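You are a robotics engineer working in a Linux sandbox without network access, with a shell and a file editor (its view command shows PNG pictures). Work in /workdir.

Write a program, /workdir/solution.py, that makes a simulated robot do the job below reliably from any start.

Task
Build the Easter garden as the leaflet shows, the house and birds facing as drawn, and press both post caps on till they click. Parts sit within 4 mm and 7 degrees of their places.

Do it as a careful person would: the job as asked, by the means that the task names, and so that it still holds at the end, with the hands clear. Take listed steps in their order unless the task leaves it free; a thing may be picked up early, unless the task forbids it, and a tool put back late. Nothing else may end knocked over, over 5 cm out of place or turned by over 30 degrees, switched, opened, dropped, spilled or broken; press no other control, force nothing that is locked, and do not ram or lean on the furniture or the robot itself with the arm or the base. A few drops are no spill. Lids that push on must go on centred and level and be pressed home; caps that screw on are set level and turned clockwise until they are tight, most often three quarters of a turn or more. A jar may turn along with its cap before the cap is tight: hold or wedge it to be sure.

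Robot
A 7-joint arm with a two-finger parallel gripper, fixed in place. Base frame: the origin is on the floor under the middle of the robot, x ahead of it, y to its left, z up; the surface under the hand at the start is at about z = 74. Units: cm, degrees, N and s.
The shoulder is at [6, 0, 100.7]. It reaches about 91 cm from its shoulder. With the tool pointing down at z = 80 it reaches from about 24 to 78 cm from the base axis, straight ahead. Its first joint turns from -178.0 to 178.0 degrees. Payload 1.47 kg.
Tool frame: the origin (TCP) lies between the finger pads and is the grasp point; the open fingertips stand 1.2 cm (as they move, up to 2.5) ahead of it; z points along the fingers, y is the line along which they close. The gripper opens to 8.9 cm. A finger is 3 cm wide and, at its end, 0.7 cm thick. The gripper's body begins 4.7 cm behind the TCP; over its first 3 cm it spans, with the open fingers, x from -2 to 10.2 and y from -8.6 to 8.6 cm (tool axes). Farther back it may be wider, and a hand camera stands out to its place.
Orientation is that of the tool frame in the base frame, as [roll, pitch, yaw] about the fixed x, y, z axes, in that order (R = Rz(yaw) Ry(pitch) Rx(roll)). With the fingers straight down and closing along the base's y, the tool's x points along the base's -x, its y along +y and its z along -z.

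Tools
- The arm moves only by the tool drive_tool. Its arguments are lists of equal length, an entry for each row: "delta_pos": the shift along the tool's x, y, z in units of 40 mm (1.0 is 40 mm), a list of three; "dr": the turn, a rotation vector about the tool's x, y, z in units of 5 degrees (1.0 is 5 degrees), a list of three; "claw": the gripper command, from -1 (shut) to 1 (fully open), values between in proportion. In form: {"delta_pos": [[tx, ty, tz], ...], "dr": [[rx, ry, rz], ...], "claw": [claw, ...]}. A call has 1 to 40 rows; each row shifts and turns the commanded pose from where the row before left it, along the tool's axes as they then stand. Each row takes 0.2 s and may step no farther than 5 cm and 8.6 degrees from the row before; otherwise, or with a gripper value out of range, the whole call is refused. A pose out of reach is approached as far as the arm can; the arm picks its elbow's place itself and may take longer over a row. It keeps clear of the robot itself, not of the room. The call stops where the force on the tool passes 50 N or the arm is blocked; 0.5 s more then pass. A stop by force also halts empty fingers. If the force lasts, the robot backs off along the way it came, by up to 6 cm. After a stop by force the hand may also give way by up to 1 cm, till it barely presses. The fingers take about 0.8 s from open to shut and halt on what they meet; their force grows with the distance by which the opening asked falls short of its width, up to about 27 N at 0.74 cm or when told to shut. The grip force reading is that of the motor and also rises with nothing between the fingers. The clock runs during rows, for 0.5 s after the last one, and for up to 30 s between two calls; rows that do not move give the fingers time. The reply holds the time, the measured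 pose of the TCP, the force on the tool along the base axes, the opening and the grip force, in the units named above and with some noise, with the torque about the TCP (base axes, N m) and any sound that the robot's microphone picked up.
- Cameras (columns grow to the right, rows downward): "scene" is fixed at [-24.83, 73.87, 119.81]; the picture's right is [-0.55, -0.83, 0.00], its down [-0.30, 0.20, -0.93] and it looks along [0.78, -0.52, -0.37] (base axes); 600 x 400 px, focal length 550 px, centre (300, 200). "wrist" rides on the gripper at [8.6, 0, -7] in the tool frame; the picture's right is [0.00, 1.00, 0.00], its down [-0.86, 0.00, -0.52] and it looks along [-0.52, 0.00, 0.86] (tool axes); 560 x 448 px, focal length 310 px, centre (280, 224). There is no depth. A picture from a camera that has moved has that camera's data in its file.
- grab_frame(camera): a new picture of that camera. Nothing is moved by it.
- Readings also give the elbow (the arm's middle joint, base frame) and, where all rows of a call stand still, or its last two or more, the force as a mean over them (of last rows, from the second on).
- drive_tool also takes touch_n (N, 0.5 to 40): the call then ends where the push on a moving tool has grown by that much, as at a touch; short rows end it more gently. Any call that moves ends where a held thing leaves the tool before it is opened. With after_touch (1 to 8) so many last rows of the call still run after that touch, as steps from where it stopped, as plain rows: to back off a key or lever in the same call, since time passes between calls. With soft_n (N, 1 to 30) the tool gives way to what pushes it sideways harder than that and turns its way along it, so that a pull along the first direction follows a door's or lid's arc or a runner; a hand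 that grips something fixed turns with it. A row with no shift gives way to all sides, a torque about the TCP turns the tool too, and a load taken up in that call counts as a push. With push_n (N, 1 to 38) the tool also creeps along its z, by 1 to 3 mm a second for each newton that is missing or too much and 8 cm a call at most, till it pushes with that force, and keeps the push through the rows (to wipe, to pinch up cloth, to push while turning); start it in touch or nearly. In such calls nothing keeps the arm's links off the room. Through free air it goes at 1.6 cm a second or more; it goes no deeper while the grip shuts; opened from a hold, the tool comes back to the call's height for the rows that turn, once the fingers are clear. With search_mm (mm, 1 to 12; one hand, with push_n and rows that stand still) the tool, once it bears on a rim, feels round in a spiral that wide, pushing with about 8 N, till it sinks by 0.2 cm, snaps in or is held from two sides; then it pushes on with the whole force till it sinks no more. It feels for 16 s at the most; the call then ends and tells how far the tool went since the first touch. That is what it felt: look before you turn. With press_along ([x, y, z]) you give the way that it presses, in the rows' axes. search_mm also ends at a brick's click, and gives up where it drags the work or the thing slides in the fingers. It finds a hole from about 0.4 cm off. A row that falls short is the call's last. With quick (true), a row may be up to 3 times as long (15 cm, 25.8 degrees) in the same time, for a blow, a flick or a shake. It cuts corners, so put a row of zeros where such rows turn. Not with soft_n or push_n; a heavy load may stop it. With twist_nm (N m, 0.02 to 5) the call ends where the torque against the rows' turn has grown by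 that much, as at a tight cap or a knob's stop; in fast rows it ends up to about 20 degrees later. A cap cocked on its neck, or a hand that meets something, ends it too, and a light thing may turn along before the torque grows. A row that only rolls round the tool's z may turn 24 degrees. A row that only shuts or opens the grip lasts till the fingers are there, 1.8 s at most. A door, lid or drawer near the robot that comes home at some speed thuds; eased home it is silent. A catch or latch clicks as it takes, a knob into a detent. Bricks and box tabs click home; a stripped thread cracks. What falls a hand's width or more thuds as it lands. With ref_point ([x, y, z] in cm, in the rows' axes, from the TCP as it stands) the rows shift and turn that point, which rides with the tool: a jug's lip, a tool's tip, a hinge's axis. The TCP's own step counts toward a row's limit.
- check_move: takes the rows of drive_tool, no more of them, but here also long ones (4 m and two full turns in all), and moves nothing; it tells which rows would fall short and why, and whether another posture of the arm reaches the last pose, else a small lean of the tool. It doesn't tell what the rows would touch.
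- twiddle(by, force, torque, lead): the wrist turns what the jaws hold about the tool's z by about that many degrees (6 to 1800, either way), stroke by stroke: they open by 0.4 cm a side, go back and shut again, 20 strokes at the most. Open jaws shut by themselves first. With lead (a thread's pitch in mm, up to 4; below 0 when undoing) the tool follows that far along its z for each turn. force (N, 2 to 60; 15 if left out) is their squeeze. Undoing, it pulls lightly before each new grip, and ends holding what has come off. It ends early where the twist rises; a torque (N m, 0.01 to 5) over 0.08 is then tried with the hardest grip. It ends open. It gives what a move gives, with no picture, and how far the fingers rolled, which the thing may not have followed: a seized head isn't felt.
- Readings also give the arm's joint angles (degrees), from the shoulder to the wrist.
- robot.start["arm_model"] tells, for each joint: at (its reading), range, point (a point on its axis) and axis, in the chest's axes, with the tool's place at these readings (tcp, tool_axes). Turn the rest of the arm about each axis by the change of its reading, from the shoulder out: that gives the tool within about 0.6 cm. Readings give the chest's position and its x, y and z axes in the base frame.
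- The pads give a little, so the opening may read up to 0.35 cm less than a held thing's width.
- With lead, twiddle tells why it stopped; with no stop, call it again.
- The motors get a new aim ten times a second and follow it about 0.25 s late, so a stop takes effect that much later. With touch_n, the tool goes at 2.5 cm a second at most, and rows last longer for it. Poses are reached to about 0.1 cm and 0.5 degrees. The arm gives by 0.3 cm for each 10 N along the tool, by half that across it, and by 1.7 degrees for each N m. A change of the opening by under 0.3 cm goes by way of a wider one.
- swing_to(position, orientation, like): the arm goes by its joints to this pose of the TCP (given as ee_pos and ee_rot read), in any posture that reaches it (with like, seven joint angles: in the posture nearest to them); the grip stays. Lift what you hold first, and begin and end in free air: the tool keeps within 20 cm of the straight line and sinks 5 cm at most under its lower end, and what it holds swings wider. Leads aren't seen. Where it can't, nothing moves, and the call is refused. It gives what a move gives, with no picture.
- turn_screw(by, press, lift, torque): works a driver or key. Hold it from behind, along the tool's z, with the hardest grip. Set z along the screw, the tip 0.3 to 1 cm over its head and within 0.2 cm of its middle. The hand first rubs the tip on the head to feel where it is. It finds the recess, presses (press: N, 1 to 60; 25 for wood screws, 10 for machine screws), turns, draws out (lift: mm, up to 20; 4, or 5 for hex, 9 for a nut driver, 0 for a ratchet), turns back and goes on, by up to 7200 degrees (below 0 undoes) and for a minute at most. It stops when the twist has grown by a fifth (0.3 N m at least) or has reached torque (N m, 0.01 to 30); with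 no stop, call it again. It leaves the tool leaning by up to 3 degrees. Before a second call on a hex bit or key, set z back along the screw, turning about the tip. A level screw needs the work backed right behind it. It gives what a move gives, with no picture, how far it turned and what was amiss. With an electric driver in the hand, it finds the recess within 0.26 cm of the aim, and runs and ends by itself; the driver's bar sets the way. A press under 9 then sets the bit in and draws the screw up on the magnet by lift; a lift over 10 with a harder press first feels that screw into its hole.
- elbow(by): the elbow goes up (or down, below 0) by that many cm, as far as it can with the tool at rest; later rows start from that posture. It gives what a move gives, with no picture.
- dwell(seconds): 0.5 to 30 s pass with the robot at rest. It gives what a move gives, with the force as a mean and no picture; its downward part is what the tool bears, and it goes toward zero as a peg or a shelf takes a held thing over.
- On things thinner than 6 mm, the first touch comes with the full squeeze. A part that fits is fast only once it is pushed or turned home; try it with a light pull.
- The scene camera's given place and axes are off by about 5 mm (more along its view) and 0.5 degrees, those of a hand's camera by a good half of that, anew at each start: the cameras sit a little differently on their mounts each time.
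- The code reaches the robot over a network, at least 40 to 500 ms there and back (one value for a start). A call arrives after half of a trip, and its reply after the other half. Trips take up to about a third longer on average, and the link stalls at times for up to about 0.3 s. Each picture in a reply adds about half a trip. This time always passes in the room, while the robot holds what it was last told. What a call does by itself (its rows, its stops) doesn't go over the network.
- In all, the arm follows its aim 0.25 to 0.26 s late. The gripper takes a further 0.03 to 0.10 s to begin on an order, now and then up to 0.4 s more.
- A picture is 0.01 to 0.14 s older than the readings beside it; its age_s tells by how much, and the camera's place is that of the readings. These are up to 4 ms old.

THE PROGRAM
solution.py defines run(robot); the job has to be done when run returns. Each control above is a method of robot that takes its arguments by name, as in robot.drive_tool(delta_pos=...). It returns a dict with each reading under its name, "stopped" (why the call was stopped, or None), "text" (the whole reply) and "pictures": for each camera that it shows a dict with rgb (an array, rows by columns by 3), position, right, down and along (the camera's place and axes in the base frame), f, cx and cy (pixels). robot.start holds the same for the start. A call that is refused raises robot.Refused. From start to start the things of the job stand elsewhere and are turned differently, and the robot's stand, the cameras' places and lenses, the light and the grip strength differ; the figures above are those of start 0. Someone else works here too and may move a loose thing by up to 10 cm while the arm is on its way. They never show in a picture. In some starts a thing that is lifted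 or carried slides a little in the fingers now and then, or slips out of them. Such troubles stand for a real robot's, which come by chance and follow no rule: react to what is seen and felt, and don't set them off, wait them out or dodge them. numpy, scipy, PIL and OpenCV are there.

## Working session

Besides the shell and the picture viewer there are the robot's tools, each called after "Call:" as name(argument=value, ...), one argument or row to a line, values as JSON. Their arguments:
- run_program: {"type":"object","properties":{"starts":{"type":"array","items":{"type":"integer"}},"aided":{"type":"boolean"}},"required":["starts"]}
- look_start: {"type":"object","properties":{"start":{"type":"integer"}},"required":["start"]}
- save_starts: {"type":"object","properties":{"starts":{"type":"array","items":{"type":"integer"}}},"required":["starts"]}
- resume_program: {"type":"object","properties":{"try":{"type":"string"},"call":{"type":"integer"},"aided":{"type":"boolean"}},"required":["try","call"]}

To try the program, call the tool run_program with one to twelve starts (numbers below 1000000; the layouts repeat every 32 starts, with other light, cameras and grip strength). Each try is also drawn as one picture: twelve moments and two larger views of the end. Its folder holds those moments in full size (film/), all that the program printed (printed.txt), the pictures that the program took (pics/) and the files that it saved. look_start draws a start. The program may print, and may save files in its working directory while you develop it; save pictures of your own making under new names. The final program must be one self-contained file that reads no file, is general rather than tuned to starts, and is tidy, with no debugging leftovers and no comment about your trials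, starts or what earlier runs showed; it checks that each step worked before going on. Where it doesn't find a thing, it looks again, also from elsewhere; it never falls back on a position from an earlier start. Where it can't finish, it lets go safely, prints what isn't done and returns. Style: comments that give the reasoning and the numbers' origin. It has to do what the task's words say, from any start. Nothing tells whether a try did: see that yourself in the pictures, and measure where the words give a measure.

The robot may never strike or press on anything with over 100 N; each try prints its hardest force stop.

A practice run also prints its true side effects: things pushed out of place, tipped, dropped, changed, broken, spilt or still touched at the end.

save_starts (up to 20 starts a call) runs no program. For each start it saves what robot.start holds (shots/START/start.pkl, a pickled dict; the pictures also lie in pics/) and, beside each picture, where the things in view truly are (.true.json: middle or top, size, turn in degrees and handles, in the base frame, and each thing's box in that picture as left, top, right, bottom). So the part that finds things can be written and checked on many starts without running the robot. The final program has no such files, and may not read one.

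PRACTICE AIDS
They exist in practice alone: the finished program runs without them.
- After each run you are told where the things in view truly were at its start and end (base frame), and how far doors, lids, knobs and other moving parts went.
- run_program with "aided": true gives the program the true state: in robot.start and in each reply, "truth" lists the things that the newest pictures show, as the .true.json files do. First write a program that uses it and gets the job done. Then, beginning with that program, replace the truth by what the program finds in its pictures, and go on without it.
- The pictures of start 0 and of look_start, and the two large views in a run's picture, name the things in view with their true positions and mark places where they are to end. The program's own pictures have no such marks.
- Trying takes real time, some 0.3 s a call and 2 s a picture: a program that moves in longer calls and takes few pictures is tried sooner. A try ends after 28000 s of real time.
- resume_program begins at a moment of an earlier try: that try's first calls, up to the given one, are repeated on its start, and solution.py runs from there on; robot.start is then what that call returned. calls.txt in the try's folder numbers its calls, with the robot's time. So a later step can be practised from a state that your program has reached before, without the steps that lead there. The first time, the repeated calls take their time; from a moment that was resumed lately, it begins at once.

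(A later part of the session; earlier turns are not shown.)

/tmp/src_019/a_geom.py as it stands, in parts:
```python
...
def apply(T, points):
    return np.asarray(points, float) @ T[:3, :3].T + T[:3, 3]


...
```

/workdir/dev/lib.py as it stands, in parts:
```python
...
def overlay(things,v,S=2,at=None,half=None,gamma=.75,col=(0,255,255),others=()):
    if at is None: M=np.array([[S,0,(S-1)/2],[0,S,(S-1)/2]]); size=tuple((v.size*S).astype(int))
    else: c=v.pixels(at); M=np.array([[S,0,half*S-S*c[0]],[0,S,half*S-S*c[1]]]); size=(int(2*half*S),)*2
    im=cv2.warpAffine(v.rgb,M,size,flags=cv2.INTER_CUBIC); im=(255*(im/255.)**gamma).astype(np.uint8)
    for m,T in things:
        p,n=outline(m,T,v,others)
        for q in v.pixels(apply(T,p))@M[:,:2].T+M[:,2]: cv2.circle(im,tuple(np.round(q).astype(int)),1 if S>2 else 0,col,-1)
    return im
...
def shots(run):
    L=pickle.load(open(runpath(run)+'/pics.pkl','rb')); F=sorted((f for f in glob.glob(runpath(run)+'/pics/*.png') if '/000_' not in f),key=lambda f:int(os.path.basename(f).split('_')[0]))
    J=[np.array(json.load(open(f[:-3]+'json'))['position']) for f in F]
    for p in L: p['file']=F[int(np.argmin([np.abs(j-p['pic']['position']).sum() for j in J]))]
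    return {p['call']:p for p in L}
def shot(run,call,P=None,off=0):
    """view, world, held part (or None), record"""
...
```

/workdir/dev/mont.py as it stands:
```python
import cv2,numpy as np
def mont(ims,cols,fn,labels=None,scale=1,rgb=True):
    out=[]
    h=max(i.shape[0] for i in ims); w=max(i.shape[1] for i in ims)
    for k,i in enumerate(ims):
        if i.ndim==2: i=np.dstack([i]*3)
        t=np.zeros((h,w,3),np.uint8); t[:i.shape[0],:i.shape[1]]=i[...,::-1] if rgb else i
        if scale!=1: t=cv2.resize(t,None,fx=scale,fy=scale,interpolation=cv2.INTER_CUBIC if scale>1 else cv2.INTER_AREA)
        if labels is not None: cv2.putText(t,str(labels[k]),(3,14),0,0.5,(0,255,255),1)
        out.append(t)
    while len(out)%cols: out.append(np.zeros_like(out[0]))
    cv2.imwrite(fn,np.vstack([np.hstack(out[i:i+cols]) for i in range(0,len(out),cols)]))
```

Call:
run_program(
  starts=[1,2],
)

```text
start 1: the program ran to its end; ended at 2091 s after 1231 calls; force stops 0; side effects: none; picture: runs/019_start1/film.png
truly, at the start (base frame, cm): fence picket middle [57.0, 13.5, 78.6], turned -90.0 degrees; fence picket middle [57.0, 8.5, 78.6], turned -90.0 degrees; fence picket middle [57.0, 3.5, 78.6], turned -90.0 degrees; fence picket middle [50.0, 13.5, 78.6], turned -90.0 degrees; fence picket middle [50.0, 8.5, 78.6], turned -90.0 degrees; fence picket middle [50.0, 3.5, 78.6], turned -90.0 degrees; fence post middle [42.5, 11.0, 78.0], turned -90.0 degrees; fence post middle [42.5, 4.5, 78.0], turned -90.0 degrees; fence rail middle [36.0, -17.0, 75.8], turned -90.0 degrees; hen house middle [39.2, -44.1, 77.6], turned -14.0 degrees; hen house roof middle [30.7, -37.2, 76.0], turned -72.0 degrees; wooden tulip middle [49.3, -55.0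, 75.3], turned -91.0 degrees; wooden tulip middle [60.2, -43.1, 75.3], turned 19.0 degrees; wooden tulip middle [29.7, -31.4, 75.0], turned -121.0 degrees; wooden hen middle [40.2, -28.0, 77.7], turned 76.0 degrees; peg chick middle [43.7, -52.1, 77.3], turned -60.0 degrees
truly, at the end (base frame, cm): fence picket middle [56.6, -25.5, 79.3], turned -90.0 degrees; fence picket middle [56.6, -22.1, 79.3], turned 90.0 degrees; fence picket middle [56.6, -18.7, 79.3], turned 90.0 degrees; fence picket middle [56.6, -15.3, 79.3], turned 90.0 degrees; fence picket middle [56.6, -11.9, 79.3], turned -90.0 degrees; fence picket middle [56.6, -8.5, 79.3], turned 90.0 degrees; fence post middle [56.6, -29.0, 78.7], turned -90.0 degrees; fence post middle [56.6, -5.0, 78.7], turned 91.0 degrees; fence rail middle [56.6, -17.0, 80.6], turned -90.0 degrees; hen house middle [51.2, -7.8, 78.9], turned -90.0 degrees; hen house roof middle [51.1, -7.8, 82.6], turned -90.0 degrees; wooden tulip middle [52.2, -21.8, 79.0], turned 159.0 degrees; wooden tulip middle [52.2, -25.1, 79.0], turned 153.0 degrees; wooden tulip middle [52.2, -28.4, 79.0], turned -176.0 degrees; wooden hen middle [51.2, -16.4, 78.6], turned -90.0 degrees; peg chick middle [46.2, -20.4, 78.2], turned -90.0 degrees
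The post: forced drop.
While setting it down: it slipped out of the fingers.
The picket: forced drop.
While setting it down: it slipped out of the fingers.
The picket: forced drop.
While setting it down: it slipped out of the fingers.
The cap: forced drop.
While setting it down: it slipped out of the fingers.
The house: forced drop.
While setting it down: it slipped out of the fingers.
The house: it didn't go in.
The pink tulip: it doesn't come to rest over its place.
The purple tulip: forced drop.
While setting it down: it slipped out of the fingers.
The chick: forced drop.
While setting it down: it slipped out of the fingers.
The garden is built, and both caps have clicked.

start 2: the program ran to its end; ended at 3127 s after 1687 calls; force stops 0; side effects: none; picture: runs/019_start2/film.png
truly, at the start (base frame, cm): fence picket middle [23.7, 64.0, 78.6], turned -45.0 degrees; fence picket middle [27.2, 60.5, 78.6], turned -45.0 degrees; fence picket middle [30.8, 56.9, 78.6], turned -45.0 degrees; fence picket middle [18.7, 59.0, 78.6], turned -45.0 degrees; fence picket middle [22.3, 55.5, 78.6], turned -45.0 degrees; fence picket middle [25.8, 52.0, 78.6], turned -45.0 degrees; fence post middle [15.2, 52.0, 78.0], turned -45.0 degrees; fence post middle [19.8, 47.4, 78.0], turned -45.0 degrees; fence rail middle [30.4, 27.6, 75.8], turned -45.0 degrees; hen house middle [47.6, 18.5, 78.0], turned 132.0 degrees; hen house roof middle [46.6, 5.4, 76.0], turned -108.0 degrees; wooden tulip middle [37.1, 25.3, 75.3], turned -147.0 degrees; wooden tulip middle [70.8, 7.3, 74.7], turned 156.0 degrees; wooden tulip middle [73.5, 15.8, 75.1], turned -138.0 degrees; wooden hen middle [77.3, 31.3, 77.1], turned -178.0 degrees; peg chick middle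 [70.2, 26.8, 76.7], turned 144.0 degrees
truly, at the end (base frame, cm): fence picket middle [51.1, 36.2, 79.3], turned 135.0 degrees; fence picket middle [48.7, 38.6, 79.3], turned 135.0 degrees; fence picket middle [46.3, 41.0, 79.3], turned 135.0 degrees; fence picket middle [43.8, 43.4, 79.3], turned -45.0 degrees; fence picket middle [41.4, 45.8, 79.3], turned 135.0 degrees; fence picket middle [39.0, 48.2, 79.3], turned -45.0 degrees; fence post middle [53.6, 33.7, 78.7], turned -135.0 degrees; fence post middle [36.6, 50.6, 78.7], turned -135.0 degrees; fence rail middle [45.1, 42.2, 80.6], turned -45.0 degrees; hen house middle [34.7, 44.9, 78.9], turned -45.0 degrees; hen house roof middle [40.3, 13.5, 75.7], turned 72.0 degrees; wooden tulip middle [45.3, 35.6, 79.0], turned -47.0 degrees; wooden tulip middle [47.7, 33.3, 79.0], turned -133.0 degrees; wooden tulip middle [50.0, 31.0, 79.0], turned -117.0 degrees; wooden hen middle [40.8, 38.8, 78.6], turned -46.0 degrees; peg chick middle [34.2, 38.1, 78.2], turned -43.0 degrees
The post: forced drop.
The picket: forced drop.
While setting it down: it slipped out of the fingers.
The picket: it isn't where it was.
The picket: it isn't where it was.
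The picket: forced drop.
While setting it down: it slipped out of the fingers.
The cap: forced drop.
While setting it down: it slipped out of the fingers.
The cap: it didn't go in.
The cap: it didn't go in.
The cap: it didn't go in.
The cap: it didn't go in.
The cap: it didn't go in.
GAVE UP 10
The roof: forced drop.
While setting it down: it slipped out of the fingers.
The roof: the fingers didn't get it.
The roof: the arm stopped: the held thing left the tool; the commanded pose is now the measured one.
While setting it down: it slipped out of the fingers.
GAVE UP 12
The red tulip: forced drop.
While setting it down: it slipped out of the fingers.
The purple tulip: it didn't go in.
The egg: forced drop.
While setting it down: it slipped out of the fingers.
The garden is built, and both caps have clicked.
```

```bash
cd /workdir; python3 dev/sumlog.py 19s2 | cut -c1-330
```

```text
## 19s2

24/49s 0 post#0 [plate c0.0 w1.60 l0/0] recover holding R(-1.06,-0.00,0.61;-21,s0) replan now
49/88s 0 post#1 [mat c14.1 w1.60 l0/0] R(-0.08,0.02,0.12;-9,s-0) replan now
73/123s 0 post#2 [plate c8.6 w1.60 l30/60]rr... standing -> post 0.32 n1 [ 0.05 -0
115/189s 1 post#0 [plate c0.0 w1.60 l0/0] R(-0.13,-0.02,-0.08;-1,s0)r.
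139/225s 2 picket#0 [plate c0.0 w0.50 l0/0]rr...r.
171/278s 3 picket#0 [plate c0.0 w0.50 l0/0] recover holding
181/289s 3 picket#1 search picket identify -> cap NONE search cap [R mat c2.5 w1.80 l0/0]
215/341s 3 picket#2 [holders c20.5 w1.80 l20/70]rr.
245/397s 3 picket#3 [plate c0.0 w0.50 l0/0] !!last_look it isn't where it was
252/404s 3 picket#4 [plate c0.0 w0.50 l3/0] !!last_look it isn't where it was
265/419s 3 picket#5 [plate c0.0 w0.50 l3/0]rr.r...^
306/483s 4 picket#0 [plate c0.0 w0.50 l0/0]rr......
338/535s 5 picket#0 [plate c0.0 w0.50 l0/0] recover holding
349/546s 5 picket#1 search picket [holders c9.6 w0.50 l30/41]r R(0.15,-0.00,0.10;0,s-0).
385/607s 5 picket#2 [plate c0.0 w0.50 l0/0]rr...
413/659s 6 picket#0 [plate c0.0 w0.50 l0/0]rr....
443/716s 7 picket#0 [plate c0.0 w0.50 l0/0]rr....
475/765s 8 rail#0 [plate c1.2 w1.70 l0/0]rr.
497/805s 9 cap#0 [plate c0.6 w2.02 l0/0]rr.
526/851s 10 cap#0 [plate c7.9 w2.02 l50/34] recover holding
550/878s 10 cap#1 search cap [none] [R mat c3.5 w2.02 l13/13]
583/920s 10 cap#2 [plate c1.5 w2.02 l0/0]rr........r........r........ !!insert it didn't go in recover holdingr
672/1100s 10 cap#3 [plate c1.5 w2.02 l0/0]rr........r........r........ !!insert it didn't go in recover holdingr
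757/1296s 10 cap#4 [plate c1.3 w2.02 l10/10]rr........r........r........ !!insert it didn't go in recover holdingr
842/1511s 10 cap#5 [plate c1.5 w2.02 l0/0]rr........r........r........ !!insert it didn't go in recover holdingr
931/1735s 10 cap#6 [plate c1.4 w2.02 l0/0]rr........r........r........ !!insert it didn't go in recover holdingr
1016/1986s 11 house#0 [plate c0.0 w4.00 l0/0]rr.
1052/2067s 12 roof#0 [plate c0.3 w4.80 l0/0] recover holding
1069/2099s 12 roof#1 search roof identify -> roof NONE [none] [R mat c0.2 w5.40 l0/0] !!pick the fingers didn't get it
1111/2167s 12 roof#2 [none] [R mat c0.2 w7.84 l11/11]
1133/2220s 12 roof#3 [none] [mat c8.2 w4.80 l20/65] <1151:left the tool> recover holding
1151/2266s 12 roof#4 search roof [none] [mat c5.8 w4.80 l40/25] R(-0.09,0.01,0.25;2,s-0)
1184/2341s 12 roof#5 [none] [mat c5.6 w4.80 l40/25]r
1212/2405s 12 roof#6 [none] [mat c6.4 w4.80 l10/55]r
1240/2472s 13 red tulip#0 [plate c5.1 w2.15 l40/43] recover holding
1262/2505s 13 red tulip#1 search red tulip [plate c7.7 w2.15 l30/52]rr.
1298/2573s 14 pink tulip#0 [plate c8.7 w2.15 l10/73]rr.
1330/2662s 15 purple tulip#0 [plate c4.2 w2.15 l30/47]rr........ R(-0.38,0.07,0.31;-5,s0)........r........ !!insert it didn't go in recover holdingr
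1417/2854s 15 purple tulip#1 identify -> cap NONE search cap [plate c4.2 w2.15 l50/33]rr...
1458/2927s 16 hen#0 [none] [R mat c0.6 w2.62 l15/15]
1483/2965s 16 hen#1 [plate c2.1 w2.60 l50/6]rr.
1523/3023s 17 chick#0 [plate c4.0 w2.90 l0/0]rr....
1569/3101s 18 chick#0 [plate c1.7 w2.90 l20/20] R(-0.15,0.05,-0.03;-2,s0)r...^
1611/3169s 19 egg#0 [plate c1.6 w2.60 l20/20] recover holding
1630/3190s 19 egg#1 search egg [plate c1.6 w2.60 l20/20] R(-0.14,0.02,0.05;-1,s3)r. hs:True^ inspect all
end 3280s/workdir/dev/sumlog.py:18: SyntaxWarning: invalid escape sequence '\w'
  elif re.match('search|clear_away|press|recover|replan|make_room|held_side|inspect|REFUSED|track -> \w+ False|faces_right -> False',x): out.append(' '+x[:45].replace('REFUSED swing_to it found no way there; nothi','ref').replace('held_sideways -> ','hs:'))
```

View /workdir/runs/019_start2/film.png

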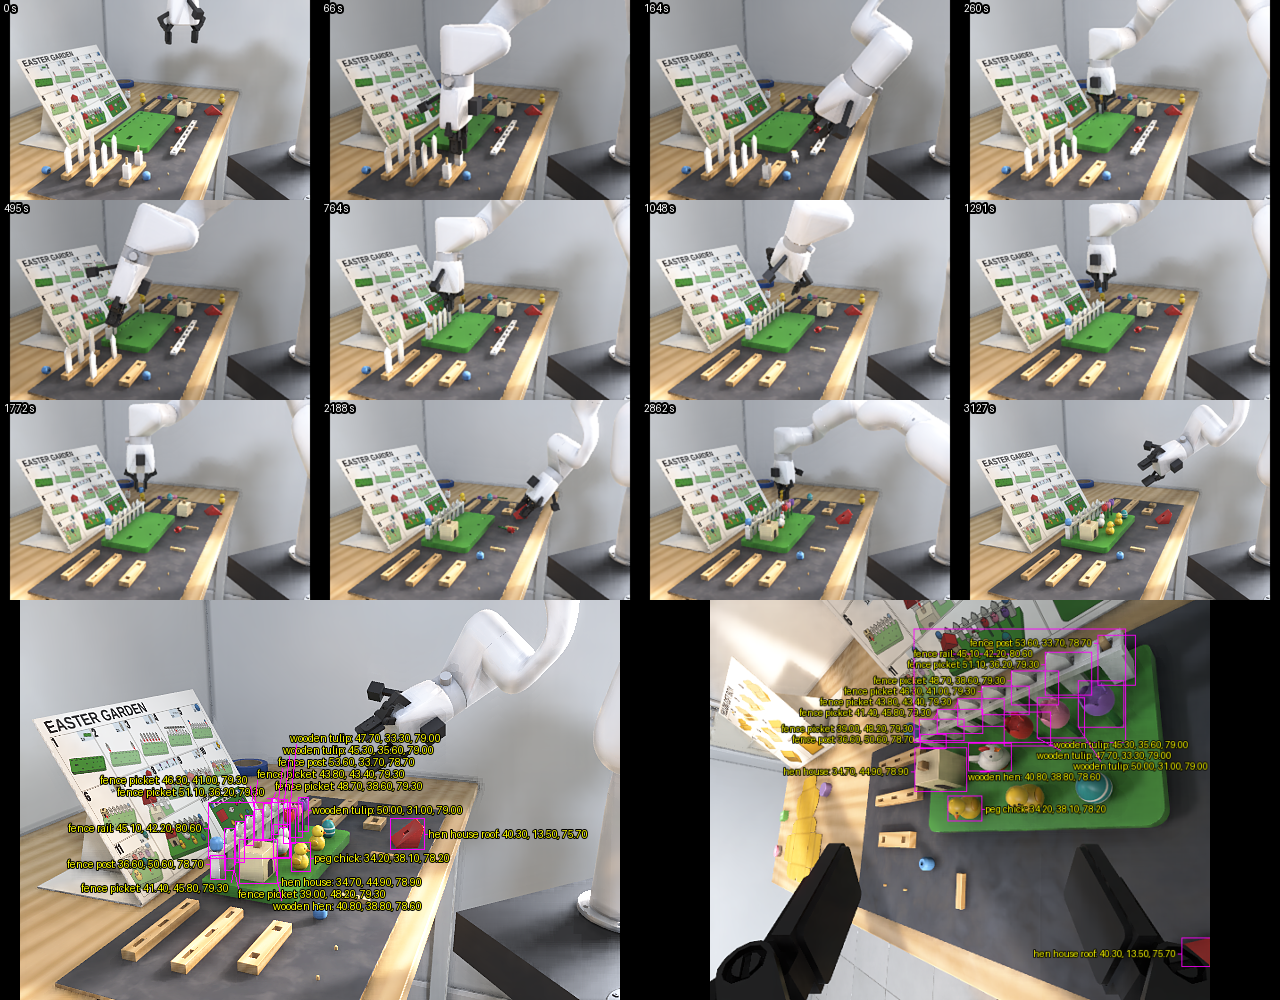

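```bash
cd /workdir; awk '/==== 10 cap move 0/,/==== 10 cap move 4/' runs/019_start2/log.txt | grep -E "====|plan|identify|pick ->|regard|FORCED|last_look" | cut -c1-200; awk '/==== 10 cap move 2/,/==== 10 cap move 3/' runs/019_start2/log.txt | grep "sink" | head -3 | cut -c1-200;  awk '/==== 12 roof move 0/,/==== 13/' runs/019_start2/log.txt | grep -E "====|plan|identify|pick ->|regard|FORCED|\. " | cut -c1-210
```

```text
[ 526   851] work_on ==== 10 cap move 0
[ 534   859]   identify -> cap [-30.88  27.85   0.35] tilt 84 yaw 178 sup 0.92 paint 2.1 area 11.7 merit 57.0
[ 534   859]   plan -> to plate [12.05 20.67  6.41] tilt 0 yaw 120 cost 7.9 risk 5.8 w 2.02 open 2.8 lean 50/34 cam [0.  0.6 0.8] [ 0.7  0.4 -0.6] tcp [-0.01 -1.92  2.21]
[ 538   864]     last_look -> [ 0.  0. -0.]
[ 542   868]   pick -> gap 1.94 of 2.02 off [-0.    0.    0.07]
[ 548   876]   FORCED DROP 0.9 [ 7.57 21.2  11.59] tilt 0 yaw 120
[ 550   878] work_on ==== 10 cap move 1
[ 557   886]     identify -> cap [ 5.08 27.89  0.58] tilt 0 yaw -132 sup 1.00 paint 2.0 area 9.3 merit 47.1
[ 565   895]   identify -> cap [ 5.1  27.89  0.61] tilt 0 yaw 146 sup 1.00 paint 2.1 area 10.4 merit 52.8
[ 565   895]   plan -> NONE
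[ 565   897]   plan_aside -> ROUGH to mat [-15.    3.    0.5] tilt 0 yaw -4 cost 3.5 risk 3.0 w 2.02 open 2.8 lean 13/13 cam [-0.2 -1.  -0.2] [-0.3  0.9 -0.2] tcp [-0.41  0.79  3.35]
[ 568   901]     last_look -> [-0.   -0.   -0.02]
[ 572   904]   pick -> gap 1.97 of 2.01932430267334 off [ 0.05 -0.    0.03]
[ 583   920] work_on ==== 10 cap move 2
[ 590   928]   identify -> cap [-15.08   3.09   1.19] tilt 0 yaw 175 sup 0.97 paint 1.1 area 11.8 merit 47.4
[ 590   934]   plan -> to plate [12.05 20.67  6.41] tilt 0 yaw -150 cost 1.5 risk 1.4 w 2.02 open 2.8 lean 0/0 cam [-0.5  0.9 -0. ] [-0.9  0.4  0. ] tcp [-0.26  0.37  2.86]
[ 593   939]     last_look -> [ 0.02  0.01 -0.01]
[ 597   942]   pick -> gap 2.0 of 2.02 off [0.01 0.   0.08]
[ 603   949]   regard -> True foot moved [-0.04 -0.03 -0.02] turn(tool) [ 0.1 -0.4  0. ] spin -0.0
[ 606   953]     regard -> True foot moved [-0.02  0.    0.01] turn(tool) [ 0.1 -0.5  0. ] spin -0.0
[ 624   992]     regard -> True foot moved [-0.01  0.    0.01] turn(tool) [ 0.1 -0.3  0. ] spin -0.0
[ 642  1035]     regard -> True foot moved [-0.02  0.    0.01] turn(tool) [ 0.  -0.4  0. ] spin -0.0
[ 665  1090]     regard -> True foot moved [-0.01  0.    0.01] turn(tool) [-0.  -0.3  0. ] spin -0.0
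[ 672  1100] work_on ==== 10 cap move 3
[ 679  1107]   identify -> cap [-15.     3.23   1.2 ] tilt 0 yaw -178 sup 0.94 paint 1.8 area 11.8 merit 54.7
[ 679  1113]   plan -> to plate [12.03 20.61  6.4 ] tilt 0 yaw 75 cost 1.5 risk 1.4 w 2.02 open 2.8 lean 0/0 cam [-0.3  1.  -0. ] [ 1. -0. -0.] tcp [ 0.11 -0.44  2.86]
[ 682  1118]     last_look -> [ 0.01  0.   -0.01]
[ 686  1123]   pick -> gap 1.9 of 2.02 off [-0.04  0.    0.06]
[ 690  1129]   regard -> True foot moved [-0.05 -0.02 -0.02] turn(tool) [-0.  -0.5  0. ] spin -0.0
[ 693  1134]     regard -> True foot moved [-0.01 -0.    0.01] turn(tool) [ 0.  -0.4 -0. ] spin 0.0
[ 711  1182]     regard -> True foot moved [-0.01 -0.    0.01] turn(tool) [ 0.  -0.4  0. ] spin -0.0
[ 729  1229]     regard -> True foot moved [-0.01 -0.    0.01] turn(tool) [ 0.1 -0.3  0. ] spin -0.0
[ 750  1284]     regard -> True foot moved [ 0.05 -0.    0.07] turn(tool) [ 0.  -0.1  0. ] spin -0.0
[ 757  1296] work_on ==== 10 cap move 4
[ 608   958]     sink -> aim [ 0. -0.] 0.0 hover [ 0.07 -0.04  1.26] end [-0.05 -0.03  1.14] -0.1 F [-0.1  1.2  1.2]
[ 610   962]     sink -> aim [0.03 0.01] 0.0 hover [0.12 0.07 1.22] end [0.1  0.04 1.15] -0.1 F [-0.8 -0.4  0.7]
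[ 612   966]     sink -> aim [-0.02  0.04] 0.0 hover [-0.02  0.09  1.21] end [-0.04  0.    1.17] 0.4 F [0.2 0.  0.6]
[1052  2067] work_on ==== 12 roof move 0
[1058  2077]   identify -> roof [27.08 -4.21  1.43] tilt 0 yaw -63 sup 0.91 paint 2.8 area 81.9 merit 451.4
[1058  2077]   plan -> to plate [-9.16 15.29  6.6 ] tilt 0 yaw -0 cost 0.3 risk 0.3 w 4.80 open 5.6 lean 0/0 cam [-0.5  0.9 -0. ] [-1.  0.  0.] tcp [-0.   0.   2.6]
[1061  2083]     last_look -> [-0. -0. -0.]
[1065  2092]   pick -> gap 4.79 of 4.8 off [-0.03  0.   -0.06]
[1067  2096]   FORCED DROP 0.6 [ 5.31  7.56 11.74] tilt 0 yaw 0
[1069  2099] work_on ==== 12 roof move 1
[1077  2108]     identify -> roof NONE
[1097  2134]     identify -> roof [6.05 1.9  1.81] tilt 17 yaw 52 sup 0.57 paint 1.8 area 170.4 merit 594.8
[1103  2144]   identify -> roof [5.87 1.96 1.83] tilt 138 yaw -145 sup 0.88 paint 2.3 area 80.2 merit 396.4
[1103  2147]   plan -> NONE
[1103  2152]   plan_aside -> ROUGH to mat [16.87 -1.3   3.37] tilt 138 yaw 125 cost 0.2 risk 0.1 w 5.40 open 6.2 lean 0/0 cam [-0.9  0.5  0. ] [0.5 0.9 0. ] tcp [-0.31 -0.59  0.57]
[1107  2161]     last_look -> [-0.01 -0.   -0.  ]
[1109  2165]     . 4 F [0.4, -0.4, 0.7] gap 6.16  | row 4: TOUCH | 
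[1111  2167] work_on ==== 12 roof move 2
[1118  2178]   identify -> roof [5.83 2.02 1.85] tilt 139 yaw -145 sup 0.93 paint 2.2 area 75.8 merit 378.8
[1118  2182]   plan -> NONE
[1118  2187]   plan_aside -> ROUGH to mat [15.84 -0.1   3.35] tilt 139 yaw -115 cost 0.2 risk 0.0 w 7.84 open 8.6 lean 11/11 cam [0. 1. 0.] [-0.5  0.9  0. ] tcp [ 0.06  0.02 -0.68]
[1121  2196]     last_look -> [-0. -0.  0.]
[1125  2204]   pick -> gap 7.81 of 7.839289665222168 off [-0.03 -0.    0.06]
[1129  2214]   . 2 F [-0.3, 0.0, -0.3] gap 7.81  | row 15: TOUCH | 
[1133  2220] work_on ==== 12 roof move 3
[1140  2229]   identify -> roof [15.47 -1.06  1.2 ] tilt 142 yaw 71 sup 0.92 paint 2.7 area 87.0 merit 479.3
[1140  2230]   identify -> red tulip [6.33 1.59 0.77] tilt 83 yaw -30 sup 0.94 paint 2.6 area 22.2 merit 120.9
[1140  2233]   plan -> NONE
[1140  2235]   plan_aside -> to mat [17.08 -1.4   2.63] tilt 57 yaw 158 cost 8.2 risk 0.7 w 4.80 open 5.6 lean 20/65 cam [-0.3 -0.9 -0.3] [-0.4  0.1  0.9] tcp [-0.95  0.    0.08]
[1144  2247]     last_look -> [ 0.   -0.   -0.01]
[1148  2258]   pick -> gap 4.8 of 4.8 off [-0.02  0.   -0.02]
[1151  2266]   . F [-0.2, 0.2, 0.5] gap 0.0  | the held thing left the tool | stopped: the held thing left the tool; the commanded pose is now the measured one
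[1151  2266] work_on ==== 12 roof move 4
[1159  2277]     identify -> roof [17.76 -1.97  1.19] tilt 142 yaw -62 sup 0.94 paint 2.7 area 87.3 merit 481.8
[1165  2286]   identify -> roof [17.77 -2.    1.17] tilt 142 yaw -62 sup 0.93 paint 2.6 area 84.2 merit 451.9
[1165  2291]   plan -> NONE
[1165  2295]   plan_aside -> to mat [17.15 -1.7   3.04] tilt 77 yaw -30 cost 5.8 risk 1.8 w 4.80 open 5.6 lean 40/25 cam [ 0.4 -0.7 -0.6] [-0.8  0.5  0.4] tcp [1.18 0.   0.02]
[1169  2304]     last_look -> [ 0.    0.   -0.01]
[1173  2313]   pick -> gap 4.79 of 4.8 off [ 0.02  0.   -0.01]
[1177  2326]   regard -> True foot moved [-0.09  0.01  0.25] turn(tool) [-0.4  2.2  0.3] spin -0.3
[1180  2334]   . 2 F [0.1, -0.7, -0.6] gap 4.79  | row 11: TOUCH | 
[1184  2341] work_on ==== 12 roof move 5
[1191  2350]   identify -> roof [14.07  0.17  1.17] tilt 142 yaw -31 sup 0.89 paint 2.4 area 84.1 merit 429.2
[1191  2354]   plan -> NONE
[1191  2357]   plan_aside -> to mat [16.71  0.14  3.04] tilt 77 yaw -125 cost 5.6 risk 1.8 w 4.80 open 5.6 lean 40/25 cam [ 0.7 -0.4  0.6] [ 0.5  0.8 -0.4] tcp [-1.19  0.    0.04]
[1195  2370]     last_look -> [ 0.   -0.01 -0.01]
[1199  2378]   pick -> gap 4.79 of 4.8 off [-0.    0.   -0.01]
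[1205  2391]   regard -> True foot moved [-0.01 -0.01  0.03] turn(tool) [ 0.2 -0.4 -0. ] spin -0.2
[1208  2398]   . 2 F [-0.6, 0.4, 0.2] gap 4.79  | row 9: TOUCH | 
[1212  2405] work_on ==== 12 roof move 6
[1219  2414]   identify -> roof [14.81 -2.74  1.18] tilt 142 yaw -121 sup 0.95 paint 2.7 area 92.6 merit 513.1
[1219  2418]   plan -> NONE
[1219  2421]   plan_aside -> to mat [15.38  0.19  3.07] tilt 77 yaw 112 cost 6.4 risk 0.3 w 4.80 open 5.6 lean 10/55 cam [-0.5 -0.8 -0.2] [ 0.3 -0.5  0.8] tcp [1.04 0.   0.26]
[1223  2433]     last_look -> [ 0.   -0.01  0.  ]
[1227  2442]   pick -> gap 4.79 of 4.8 off [ 0.1  0.  -0. ]
[1233  2460]   regard -> True foot moved [ 0.01  0.01 -0.  ] turn(tool) [ 0.4 -0.6 -0.2] spin 0.2
[1236  2467]   . 2 F [0.1, 0.3, 0.8] gap 4.79  | row 10: TOUCH | 
[1240  2472] work_on ==== 13 red tulip move 0
```

```bash
cd /workdir; sed -n 1,400p src/e_find.py; cat dev/t40.py
```

```text
# ---------------------------------------------------------------------------------------------
# Finding things by their paint
# ---------------------------------------------------------------------------------------------

TABLE_Z = 74.0  # from the robot's sheet; the plate's fit gives the exact height


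def green_pixels(view, saturation, value):
    """Where the picture has the plate's hue (OpenCV counts it in half degrees), at least so strong and bright."""
    return cv2.inRange(cv2.cvtColor(cv2.blur(view.rgb, (3, 3)), cv2.COLOR_RGB2HSV), (39, saturation, value), (77, 255, 255))


def green_patches(view):
    """The picture's green patches, largest first, as outlines at the height of the plate's top."""
    green = green_pixels(view, 45, 35)
    contours, _ = cv2.findContours(cv2.morphologyEx(green, cv2.MORPH_OPEN, np.ones((3, 3))), cv2.RETR_EXTERNAL, cv2.CHAIN_APPROX_NONE)
    return [view.on_level(c[:, 0], TABLE_Z + MAT_THICKNESS + PLATE_TOP)[:, :2]
            for c in sorted(contours, key=cv2.contourArea, reverse=True)[:4] if cv2.contourArea(c) > 150]


def plate_in(view):
    """The plate's rough pose, if the picture shows all of it."""
    for patch in green_patches(view):
        corners = cv2.boxPoints(cv2.minAreaRect(patch.astype(np.float32)))
        short, long = sorted(np.diff(corners[:3], axis=0), key=np.linalg.norm)
        if abs(np.linalg.norm(long) - 28) < 2.5 and abs(np.linalg.norm(short) - 15) < 2.5:
            poses = [pose((*corners.mean(0), TABLE_Z + MAT_THICKNESS), turn(UP, np.degrees(np.arctan2(long[1], long[0])) + half))
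                     for half in (0, 180)]
            # The outline fits either way round; the holes tell the back from the front.
            fits = [fit(PLATE, T, [view], near(T, PLATE.middle, 1, (0.1, 0.1, 3)), (8, 5, 3, 2)) for T in poses]
            T, support = max(fits, key=lambda f: f[1])
            if support > 0.6:
                return T
    return None


# Hue (degrees) and saturation, the scatter along and across the saturation's direction, and the
# brightness as a multiple of the mat's with the scatter of its logarithm. The mat is taken as grey.
PAINTS = {
    "mat": (0, 0.0, 0.05, 0.04, 0.95, 0.40), "table": (35, 0.37, 0.06, 0.015, 2.3, 0.40),
    "wood": (35, 0.43, 0.06, 0.02, 2.2, 0.40), "green": (109, 0.53, 0.10, 0.025, 2.1, 0.40),
    "hole": (110, 0.40, 0.35, 0.30, 0.6, 0.60), "white": (44, 0.07, 0.05, 0.03, 2.9, 0.28),
    "cream": (42, 0.27, 0.04, 0.012, 2.6, 0.28), "brown": (25, 0.40, 0.08, 0.05, 0.8, 0.30),
    "yellow": (45, 0.74, 0.09, 0.04, 2.5, 0.30), "orange": (22, 0.68, 0.11, 0.04, 1.9, 0.40),
    "red": (3, 0.68, 0.10, 0.025, 2.1, 0.35), "pink": (344, 0.38, 0.05, 0.03, 2.6, 0.30),
    "purple": (273, 0.40, 0.06, 0.035, 1.9, 0.35), "blue": (210, 0.50, 0.08, 0.035, 2.3, 0.35),
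    "teal": (182, 0.52, 0.12, 0.05, 1.7, 0.35), "stem": (118, 0.41, 0.08, 0.04, 1.25, 0.35),
    "black": (40, 0.25, 0.25, 0.10, 0.6, 0.50), "glare": (37, 0.27, 0.06, 0.02, 3.8, 0.15),
}
ANY_PAINT = -2.5  # log density of a colour that nothing explains, on the scale of Evidence.likeness
SURE = 3.0  # no pixel counts for more than this, for or against


class Evidence:
    """How much better each pixel of a view suits a paint than what is known to be there."""

    def __init__(self, view, world, skip=()):
        self.view, self.cache = view, {}
        expected, blocked = self.sketch(world, skip)
        self.open = view.clear & ~blocked
        rgb = view.rgb / world.tint.astype(np.float32)
        hue, saturation, self.value = cv2.split(cv2.cvtColor(rgb, cv2.COLOR_RGB2HSV))
        self.chroma = cv2.polarToCart(saturation, hue, angleInDegrees=True)
        # Dark pixels are grainy, and a clipped channel bends the hue.
        self.doubt = (1.5 / (self.value + 5)) ** 2 + np.float32(0.05 ** 2) * (view.rgb.max(2) > 248)
        levels = [self.value[::4, ::4][(expected == k)[::4, ::4] & self.open[::4, ::4]] / paint[4]
                  for k, paint in enumerate(PAINTS.values())]
        self.brightness = np.log((self.value + 1) / np.float32(np.median(np.concatenate(levels + [[55.0]]))))
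        self.known = np.full(expected.shape, ANY_PAINT, np.float32)
        for k, paint in enumerate(PAINTS):
            # Beyond the table (255) lie the grey floor and the robot's stand; the table may shine.
            also = {"mat": 255, "white": 255, "glare": list(PAINTS).index("table")}.get(paint, k)
            where = (expected == k) | (expected == also)
            where = cv2.dilate(where.astype(np.uint8), np.ones((5, 5), np.uint8)) > 0
            self.known[where] = np.maximum(self.known[where], self.likeness(paint, where))

    def sketch(self, world, skip):
        """The paint that each pixel should show, by its index, and where the leaflet fills the picture."""
        view, index = self.view, list(PAINTS).index
        rows, columns = np.mgrid[1.5:view.size[1]:4, 1.5:view.size[0]:4]
        pixels = np.c_[columns.ravel(), rows.ravel()]
        x, y, _ = apply(inv(world.kit), view.on_level(pixels, world.kit[2, 3])).T
        ground = np.where((abs(x) < 39) & (y > -7) & (y < 26), index("mat"), np.where(y > TABLE_FRONT, index("table"), 255))
        leaflet = np.zeros(len(pixels), bool)
        if world.leaflet.T is not None:
            leaflet = hidden([(LEAFLET, world.leaflet.T)], view.T[:3, 3], view.T[:3, 3] + 300 * view.rays(pixels))
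        expected, blocked = (cv2.resize(a.astype(np.uint8).reshape(rows.shape), tuple(view.size), interpolation=cv2.INTER_NEAREST)
                             for a in (ground, leaflet))
        for model, T in world.shapes(world.mat, world.leaflet, *skip):
            eye = apply(inv(T), view.T[:3, 3])
            for solid in model.bulk + [s for s in model.solids if s.mark and s.middle @ eye > 0 or s.paint == "hole"]:
                points = apply(T, solid.points)
                if apply(inv(view.T), points)[:, 2].min() > 1:
                    cv2.fillConvexPoly(expected, cv2.convexHull(view.pixels(points).round().astype(np.int32)), index(solid.paint))
        return expected, cv2.dilate(blocked, np.ones((9, 9), np.uint8)) > 0

    def likeness(self, paint, where=...):
        """The log density of the pixels' colours under a paint, with long tails for glints and shadows."""
        hue, saturation, along, across, level, spread = PAINTS[paint]
        c, s = float(np.cos(np.radians(hue))), float(np.sin(np.radians(hue)))
        a, b = self.chroma[0][where], self.chroma[1][where]
        along, across = along ** 2 + self.doubt[where], across ** 2 + self.doubt[where]
        off = (a * c + b * s - saturation) ** 2 / along + (b * c - a * s) ** 2 / across
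        shade = ((self.brightness[where] - float(np.log(level))) / spread) ** 2
        return -4 * np.log1p(off / 6) - 2.5 * np.log1p(shade / 4) - 0.5 * np.log(along * across * spread ** 2) - 4.5

    def of(self, paint):
        if paint not in self.cache:
            self.cache[paint] = np.clip(self.likeness(paint) - self.known, -SURE, SURE) * self.open
        return self.cache[paint]


def spot(model, evidences, world, centre=None, within=np.inf):
    """Places where several views show the paint of the model's main solid in about its size, best first."""
    size = -model.core.distance(model.core.middle[None])[0]
    places, maps = [], []
    for evidence in evidences:
        view = evidence.view
        width = max(3, int(1.6 * max(size, 0.5) * view.f / max(view.T[2, 3] - world.kit[2, 3], 12))) | 1
        # A door or an eye may lie in its middle, and glare on the table has the like all round.
        inner, outer = (cv2.blur(np.maximum(evidence.of(model.core.paint), least), (k * width, k * width)) for k, least in ((1, -1.5), (5, 0)))
        maps.append(inner - 2 * outer)
        smooth = cv2.GaussianBlur(inner, (0, 0), width / 3)
        rows, columns = np.nonzero((inner > 0.3) & (smooth >= cv2.dilate(smooth, np.ones((width, width), np.uint8))))
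        best = np.argsort(-maps[-1][rows, columns])[:25]
        places += [view.on_level(np.c_[columns[best], rows[best]], world.kit[2, 3] + z) for z in np.arange(0, 8, 0.7)]
    places = np.vstack(places)
    x, y, _ = apply(inv(world.kit), places).T
    above = places[:, 2] - world.ground.at(places)
    keep = (abs(x) < 62) & (y > TABLE_FRONT - 3) & (y < 48) & (above > size - 0.6) & (above < model.core.middle[2] + 2.5)
    if centre is not None:
        keep &= np.linalg.norm(places - centre, axis=1) < within
    places, total, count = places[keep], -0.03 * abs(above[keep] - size), 0.5  # in doubt, it lies on the ground
    for evidence, merit in zip(evidences, maps):
        pixels = evidence.view.pixels(places)
        columns, rows = np.clip(pixels.round(), 0, evidence.view.size - 1).astype(int).T
        seen = evidence.view.shows(pixels) & evidence.open[rows, columns]
        total, count = total + seen * np.maximum(merit[rows, columns], -1.5), count + seen
    merit, chosen = total / count ** 0.75, []
    for k in np.argsort(-merit):
        if merit[k] > 0.2 and all(np.linalg.norm(places[k] - other) > 1 + 1.5 * size for other in chosen):
            chosen.append(places[k])
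    return chosen


def search_poses(model, place, evidences, world, rng):
    """Poses with the model's main solid near the place that cover its paints well, best first.

    Random turns each climb on their own, so that poses which look alike all stay in the race.
    """
    sides, points, solids, areas = model.aspects
    points, corners = points - np.float32(model.core.middle), np.float32(model.corners - model.core.middle)
    paints, paint_of = np.unique(model.paints[:-1], return_inverse=True)
    maps = [np.array([cv2.copyMakeBorder(cv2.blur(e.of(p), (3, 3)), 1, 1, 1, 1, cv2.BORDER_CONSTANT) for p in paints]) for e in evidences]

    def clearance(R, p):
        outer = corners @ np.float32(R.transpose(0, 2, 1)) + np.float32(p[:, None])
        return (outer[..., 2] - world.ground.at(outer)).min(1)

    def merits(R, p):
        total = -0.5 * areas.mean() * np.minimum(clearance(R, p) ** 2, 1)
        for evidence, stack in zip(evidences, maps):
            view = evidence.view
            axes, eye = view.T[:3, :3], view.T[:3, 3]
            side = (((eye - p)[:, None] @ R)[:, 0] @ sides.T).argmax(1)
            seen = points[side] @ np.float32(R.transpose(0, 2, 1) @ axes) + np.float32((p - eye) @ axes)[:, None]
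            at = np.clip(seen[..., :2] / np.maximum(seen[..., 2:], 0.5) * view.f + np.float32(view.centre + 1.5), 0, view.size + 1).astype(np.int32)
            total += areas[side] * stack[paint_of[solids[side]], at[..., 1], at[..., 0]].mean(1)
        return total

    R = Rotation.random(1500, rng).as_matrix()
    R[:120] = [turn(UP, 3 * k) for k in range(120)]
    p = place + rng.normal(0, 0.15, (len(R), 3))
    sight = unit(sum(unit(e.view.T[:3, 3] - place) for e in evidences) + 0.3 * UP)
    p[::2] -= np.outer(clearance(R[::2], p[::2]) / sight[2], sight)  # half of them start on the ground
    merit = merits(R, p)
    for kept, degrees, shift in [(200, 14, 0.35)] * 3 + [(90, 9, 0.2)] * 5 + [(40, 5, 0.1)] * 8:
        best = np.argsort(-merit)[:kept]
        R, p, merit = R[best], p[best], merit[best]
        for turning, shifting in ((1, 0.3), (0, 1), (0.6, 0.6)):
            R1 = Rotation.from_rotvec(rng.normal(0, turning * np.radians(degrees), (kept, 3))).as_matrix() @ R
            p1 = p + rng.normal(0, shifting * shift, (kept, 3))
            merit1 = merits(R1, p1)
            better = merit1 > merit
            R[better], p[better], merit[better] = R1[better], p1[better], merit1[better]
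    return [pose(p[k] - R[k] @ model.core.middle, R[k]) for k in np.argsort(-merit)]


def paint_merit(model, T, evidences, others=()):
    """The evidence summed over all that the views should show of the model, and that area (both in cm^2)."""
    total = area = 0.0
    for evidence in evidences:
        view = evidence.view
        eye, corners = view.T[:3, 3], view.pixels(apply(T, model.corners))
        low, high = np.maximum(corners.min(0) - 2, 0).astype(int), np.minimum(corners.max(0) + 3, view.size).astype(int)
        if (high <= low).any():
            continue
        scale = np.linalg.norm(apply(T, model.middle) - eye) / view.f
        step = max(1, int(0.035 * model.radius / scale))
        rows, columns = np.mgrid[low[1] // step * step:high[1]:step, low[0] // step * step:high[0]:step].reshape(2, -1)
        rays = view.rays(np.c_[columns, rows])
        depth, solid = cast(model.solids, apply(inv(T), eye), rays @ T[:3, :3])
        seen = (solid >= 0) & evidence.open[rows, columns]
        seen[seen] = ~hidden(others, eye, eye + rays[seen] * depth[seen, None], 0.3)
        for k in np.unique(solid[seen]):
            here = seen & (solid == k)
            total += evidence.of(model.paints[k])[rows[here], columns[here]].sum() * (step * scale) ** 2
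        area += seen.sum() * (step * scale) ** 2
    return total, area


def differ(model, T, other):
    """How far two poses of a model are apart (cm, degrees), leaving out turns that change nothing."""
    turned = angle(T[:3, 2], other[:3, 2]) if model.round else min(turn_size((T @ S)[:3, :3], other[:3, :3]) for S in model.symmetries)
    return np.linalg.norm(apply(T, model.middle) - apply(other, model.middle)), turned


class Sighting:
    """A pose fitted to some views, and how well their edges and paints bear it out."""

    def __init__(self, model, T, evidences, others, prior=None, reaches=(4, 2.5, 1.5)):
        prior = prior or near(T, model.middle, 0.5, 15)
        self.T, self.support = fit(model, T, [e.view for e in evidences], prior, reaches, others)
        paint, self.area = paint_merit(model, self.T, evidences, others)
        self.paint = paint / max(self.area, 1e-6)
        self.merit = paint + SURE * self.support * self.area

    @property
    def holds(self):
        return self.support > 0.45 and self.paint > 0.3


def recognise(model, place, evidences, world, others, rng):
    """The best sighting of a model near a place."""
    evidences_there = [e for e in evidences if e.view.shows(e.view.pixels(place), -20)] or evidences
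    guesses = []
    for T in search_poses(model, place, evidences_there, world, rng):
        if len(guesses) < 4 and all(differ(model, T, guess)[1] > 25 for guess in guesses):
            guesses.append(T)
    return plumbed(model, max((Sighting(model, T, evidences, others) for T in guesses), key=lambda s: s.merit), evidences, others)


def refine(model, best, evidences, others):
    """A beak, a door or a peg is too small to steer the search, so this tries the poses that differ only in those."""
    def turned(R):
        return best.T @ pose(model.core.middle) @ pose(R=R) @ pose(-model.core.middle)

    for _ in range(3):  # until none of them is better
        before = best.T
        tumbled = [turned(R) for R in Rotation.create_group("O").as_matrix() if R[2, 2] < 0.5]
        tumbled.sort(key=lambda T: -paint_merit(model, T, evidences, others)[0])
        best = max([best] + [Sighting(model, T, evidences, others) for T in tumbled[:4]], key=lambda s: s.merit)
        spun = [] if model.round else [turned(turn(UP, a)) for a in np.arange(22.5, 360 / model.ways - 1, 22.5)]
        best = max([best] + [Sighting(model, T, evidences, others) for T in spun], key=lambda s: s.merit)
        if differ(model, best.T, before)[1] < 15:
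            break
    return plumbed(model, Sighting(model, best.T, evidences, others, reaches=(2, 1.5, 1.5)), evidences, others)


def plumbed(model, sighting, evidences, others):
    """A part that stands on level ground is plumb, which the pictures of a round one hardly tell."""
    if angle(sighting.T[:3, 2], UP) > 12:
        return sighting
    R = turn_between(sighting.T[:3, 2], UP) @ sighting.T[:3, :3]
    T = pose(apply(sighting.T, model.middle) - R @ model.middle, R)
    plumb = Sighting(model, T, evidences, others, near(T, model.middle, 0.5, (0.01, 0.01, 15)), (2.5, 1.5))
    return plumb if plumb.merit > sighting.merit - 0.12 * sighting.area else sighting


def in_fingers(model, held, gripped, view, others, felt=False):
    """A held part's pose in the tool's frame, as the view shows it. It was `held` last, and `gripped` at first.

    Between flat pads a part can slide, and turn about the line between them; a round body can also roll.
    `felt` says that a touch has just told its height.
    """
    view = copy.copy(view)
    view.mask_fingers(pads_too=False)
    if "stem" not in model.paints:  # a hole right behind the foot would pass for it
        view.heeded = np.float32(cv2.erode(green_pixels(view, 85, 5), np.ones((5, 5), np.uint8)) == 0)
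    tool, T = view.tool, view.tool @ held
    pinch = tool @ pose((0, 0, fingertip(view.gap) - 1))
    centre, sight = apply(inv(T), pinch[:3, 3]), unit(apply(T, model.middle) - view.T[:3, 3])
    across = unit(np.cross(tool[:3, 1], sight))
    axes = np.array([across, tool[:3, 1], np.cross(across, tool[:3, 1])]).T

    def fitted(guess, prior, doubt):
        """An edge may lie on the outline by chance, so a sample without one weighs more than a sample with one."""
        found, support = fit(model, guess, [view], prior, (3, 2.5, 2), others, footed=True)
        return (0.4 * support - (1 - support)) * len(outline(model, found, view, others, footed=True)[0]) - doubt, found

    fits = []
    for (start, doubt), aside in itertools.product(((T, 0), (tool @ gripped, 4)), (0, -0.12, 0.12)):  # the pick's own error
        guess = shifted(start, aside * across)
        fits.append(fitted(guess, near(guess, centre, (0.08, 0.06, 0.02), (0.5, 1, 0.5), axes), doubt + 20 * abs(aside)))
    down = tool[:3, 1] * tool[2, 1] - UP
    for degrees, drop in itertools.product((0, -4, 4, -10, 10, -18, 18), (0,) if felt else (-0.3, 0, 0.25, 0.5, 0.8)):
        guess = shifted(pinch @ pose(R=turn(Y_AXIS, degrees)) @ inv(pinch) @ T, drop * down)
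        doubt = (2 if felt else 8) + 0.7 * abs(degrees) + 7 * abs(drop)  # unless it shows plainly, the part stayed as it was
        fits.append(fitted(guess, near(guess, centre, (0.03 if felt else 0.1, 0.06, 0.02), (0.5, 3, 0.5), axes), doubt))
    T = max(fits, key=lambda f: f[0])[1]
    if model in (CHICK, EGG):
        spun = [(T @ pose(R=turn(UP, spin)), abs(spin) / 2) for spin in range(-40, 50, 10)]
        T = max((fitted(guess, near(guess, centre, 0.03, (2, 2, 5), guess[:3, :3]), doubt) for guess, doubt in spun), key=lambda f: f[0])[1]
    return inv(tool) @ T


def find_leaflet(evidences, world, rng):
    """The pose at which the leaflet's face covers what isn't table, and the ground before it is bare."""
    face = [(x, 0.5 + 0.44 * up, 0.9 * up) for x in (-20.3, -14, -7, 0, 7, 14, 20.3) for up in (0.2, 1, 3, 8)]
    bare = [(x, -0.6, 0) for x in np.linspace(-20, 20, 14)] + [(x, y, 0) for x in (-21.8, 21.8, -24, 24) for y in (0, 0.5, 1)]
    points, sign = np.array(face + bare), np.r_[np.ones(len(face)), -np.ones(len(bare))]
    maps = [cv2.blur(np.where(e.known == ANY_PAINT, SURE, e.of("white")) * e.open, (3, 3)) for e in evidences]
    tries = rng.uniform((-25, 22, -25), (25, 45, 25), (6000, 3))
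    for spread in (1.5, 1, 0.6, 0.3, 0.15):
        turns = Rotation.from_rotvec(np.outer(np.radians(tries[:, 2]), UP)).as_matrix()
        placed = apply(world.kit, points @ turns.transpose(0, 2, 1) + np.c_[tries[:, :2], np.full(len(tries), -MAT_THICKNESS)][:, None])
        total, count = 0.0, 0.3  # each point counts alike, however many views show it
        for evidence, strange in zip(evidences, maps):
            pixels = evidence.view.pixels(placed)
            at = np.clip(pixels.round(), 0, evidence.view.size - 1).astype(int)
            seen = evidence.view.shows(pixels)
            total, count = total + seen * strange[at[..., 1], at[..., 0]], count + seen
        best = tries[np.argsort(-(total / count) @ sign)[:20]]
        tries = np.repeat(best, 40, 0) + rng.normal(0, spread, (800, 3))
    return world.kit @ pose((*best[0, :2], -MAT_THICKNESS), turn(UP, best[0, 2]))
from lib import *
# usage: run call0 call1 name aftercall : overlay of a part's pose as noted at aftercall on the pictures between
run=sys.argv[1]; P=shots(run); a,b,c=map(int,sys.argv[2:5]); name=sys.argv[5]
after=min(k for k in P if k>=c); _,W,_,_=shot(run,after,P)
ims=[];lab=[]
for k in P:
    if a<=k<=b:
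        v,_,_,_=shot(run,k,P)
        for part in W.parts:
            if part.name==name and part.T is not None:
                at=apply(part.T,part.model.middle)
                ims+= [overlay([],v,2,at,90,gamma=.65),overlay([(part.model,part.T)],v,2,at,90,gamma=.65)]; lab+=[str(k)]*2
mont(ims,4,'../v/a.png',lab)
```

```bash
cd /workdir/dev; grep -n "def shot" -A14 lib.py; cat > t51.py <<'E'
from lib import *
# crops: run, list of (call, kit xyz)
run=sys.argv[1]; P=shots(run); ims=[];lab=[]
for a,b,at in eval(sys.argv[2]):
  for k in P:
    if a<=k<=b:
        v,W,_,_=shot(run,k,P); ims.append(overlay([],v,4,apply(W.kit,at),36,gamma=.9)); lab.append(str(k))
mont(ims,4,'../v/a.png',lab)
E
python3 t51.py 019_start2 "[(559,565,(5.1,27.9,.6)),(584,593,(-15.1,3.1,1.2)),(673,682,(-15,3.2,1.2)),(758,762,(-15,3.2,1.2))]"
```

```text
76:def shots(run):
77-    L=pickle.load(open(runpath(run)+'/pics.pkl','rb')); F=sorted((f for f in glob.glob(runpath(run)+'/pics/*.png') if '/000_' not in f),key=lambda f:int(os.path.basename(f).split('_')[0]))
78-    J=[np.array(json.load(open(f[:-3]+'json'))['position']) for f in F]
79-    for p in L: p['file']=F[int(np.argmin([np.abs(j-p['pic']['position']).sum() for j in J]))]
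80-    return {p['call']:p for p in L}
81:def shot(run,call,P=None,off=0):
82-    """view, world, held part (or None), record"""
83-    p=(P or shots(run))[call]; f=p['file']
84-    pic=dict(p['pic'],rgb=cv2.imread(f)[...,::-1]); v=View(pic,p['mount'].copy(),p['T'],p['gap']) if p['cam']=='wrist' else View(pic,np.eye(4))
85-    s=p['snap']
86-    if s is None: return v,None,None,p
87-    W=World.__new__(World); th=[Thing(n,ALL[k],T) for n,k,T,c in s['things']]; W.mat,W.holders,W.plate,W.leaflet=th[:4]; W.parts=th[4:]; W.tint=s['tint']
88-    for t,(n,k,T,c) in zip(th,s['things']): t.carrier={'plate':W.plate,'holders':W.holders,None:None}[c]
89-    W.ground=W.relief(W.leaflet,*W.parts); p['held']=s['held']
90-    return v,W,(None if s['part'] is None else W.parts[s['part']]),pTraceback (most recent call last):
  File "/workdir/dev/t51.py", line 3, in <module>
    run=sys.argv[1]; P=shots(run); ims=[];lab=[]
                       ~~~~~^^^^^
  File "/workdir/dev/lib.py", line 77, in shots
    L=pickle.load(open(runpath(run)+'/pics.pkl','rb')); F=sorted((f for f in glob.glob(runpath(run)+'/pics/*.png') if '/000_' not in f),key=lambda f:int(os.path.basename(f).split('_')[0]))
                       ~~~~~~~^^^^^
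  File "/workdir/dev/lib.py", line 75, in runpath
    r,_,s=str(run).partition('s'); return glob.glob(f'/workdir/runs/{int(r):03d}_start{s or "*"}')[0]
                                                                     ~~~^^^
ValueError: invalid literal for int() with base 10: '019_'
```

```bash
cd /workdir/dev; python3 t51.py 19s2 "[(559,565,(5.1,27.9,.6)),(584,593,(-15.1,3.1,1.2)),(673,682,(-15,3.2,1.2)),(758,760,(-15,3.2,1.2))]" && echo ok
```

```text
ok
```

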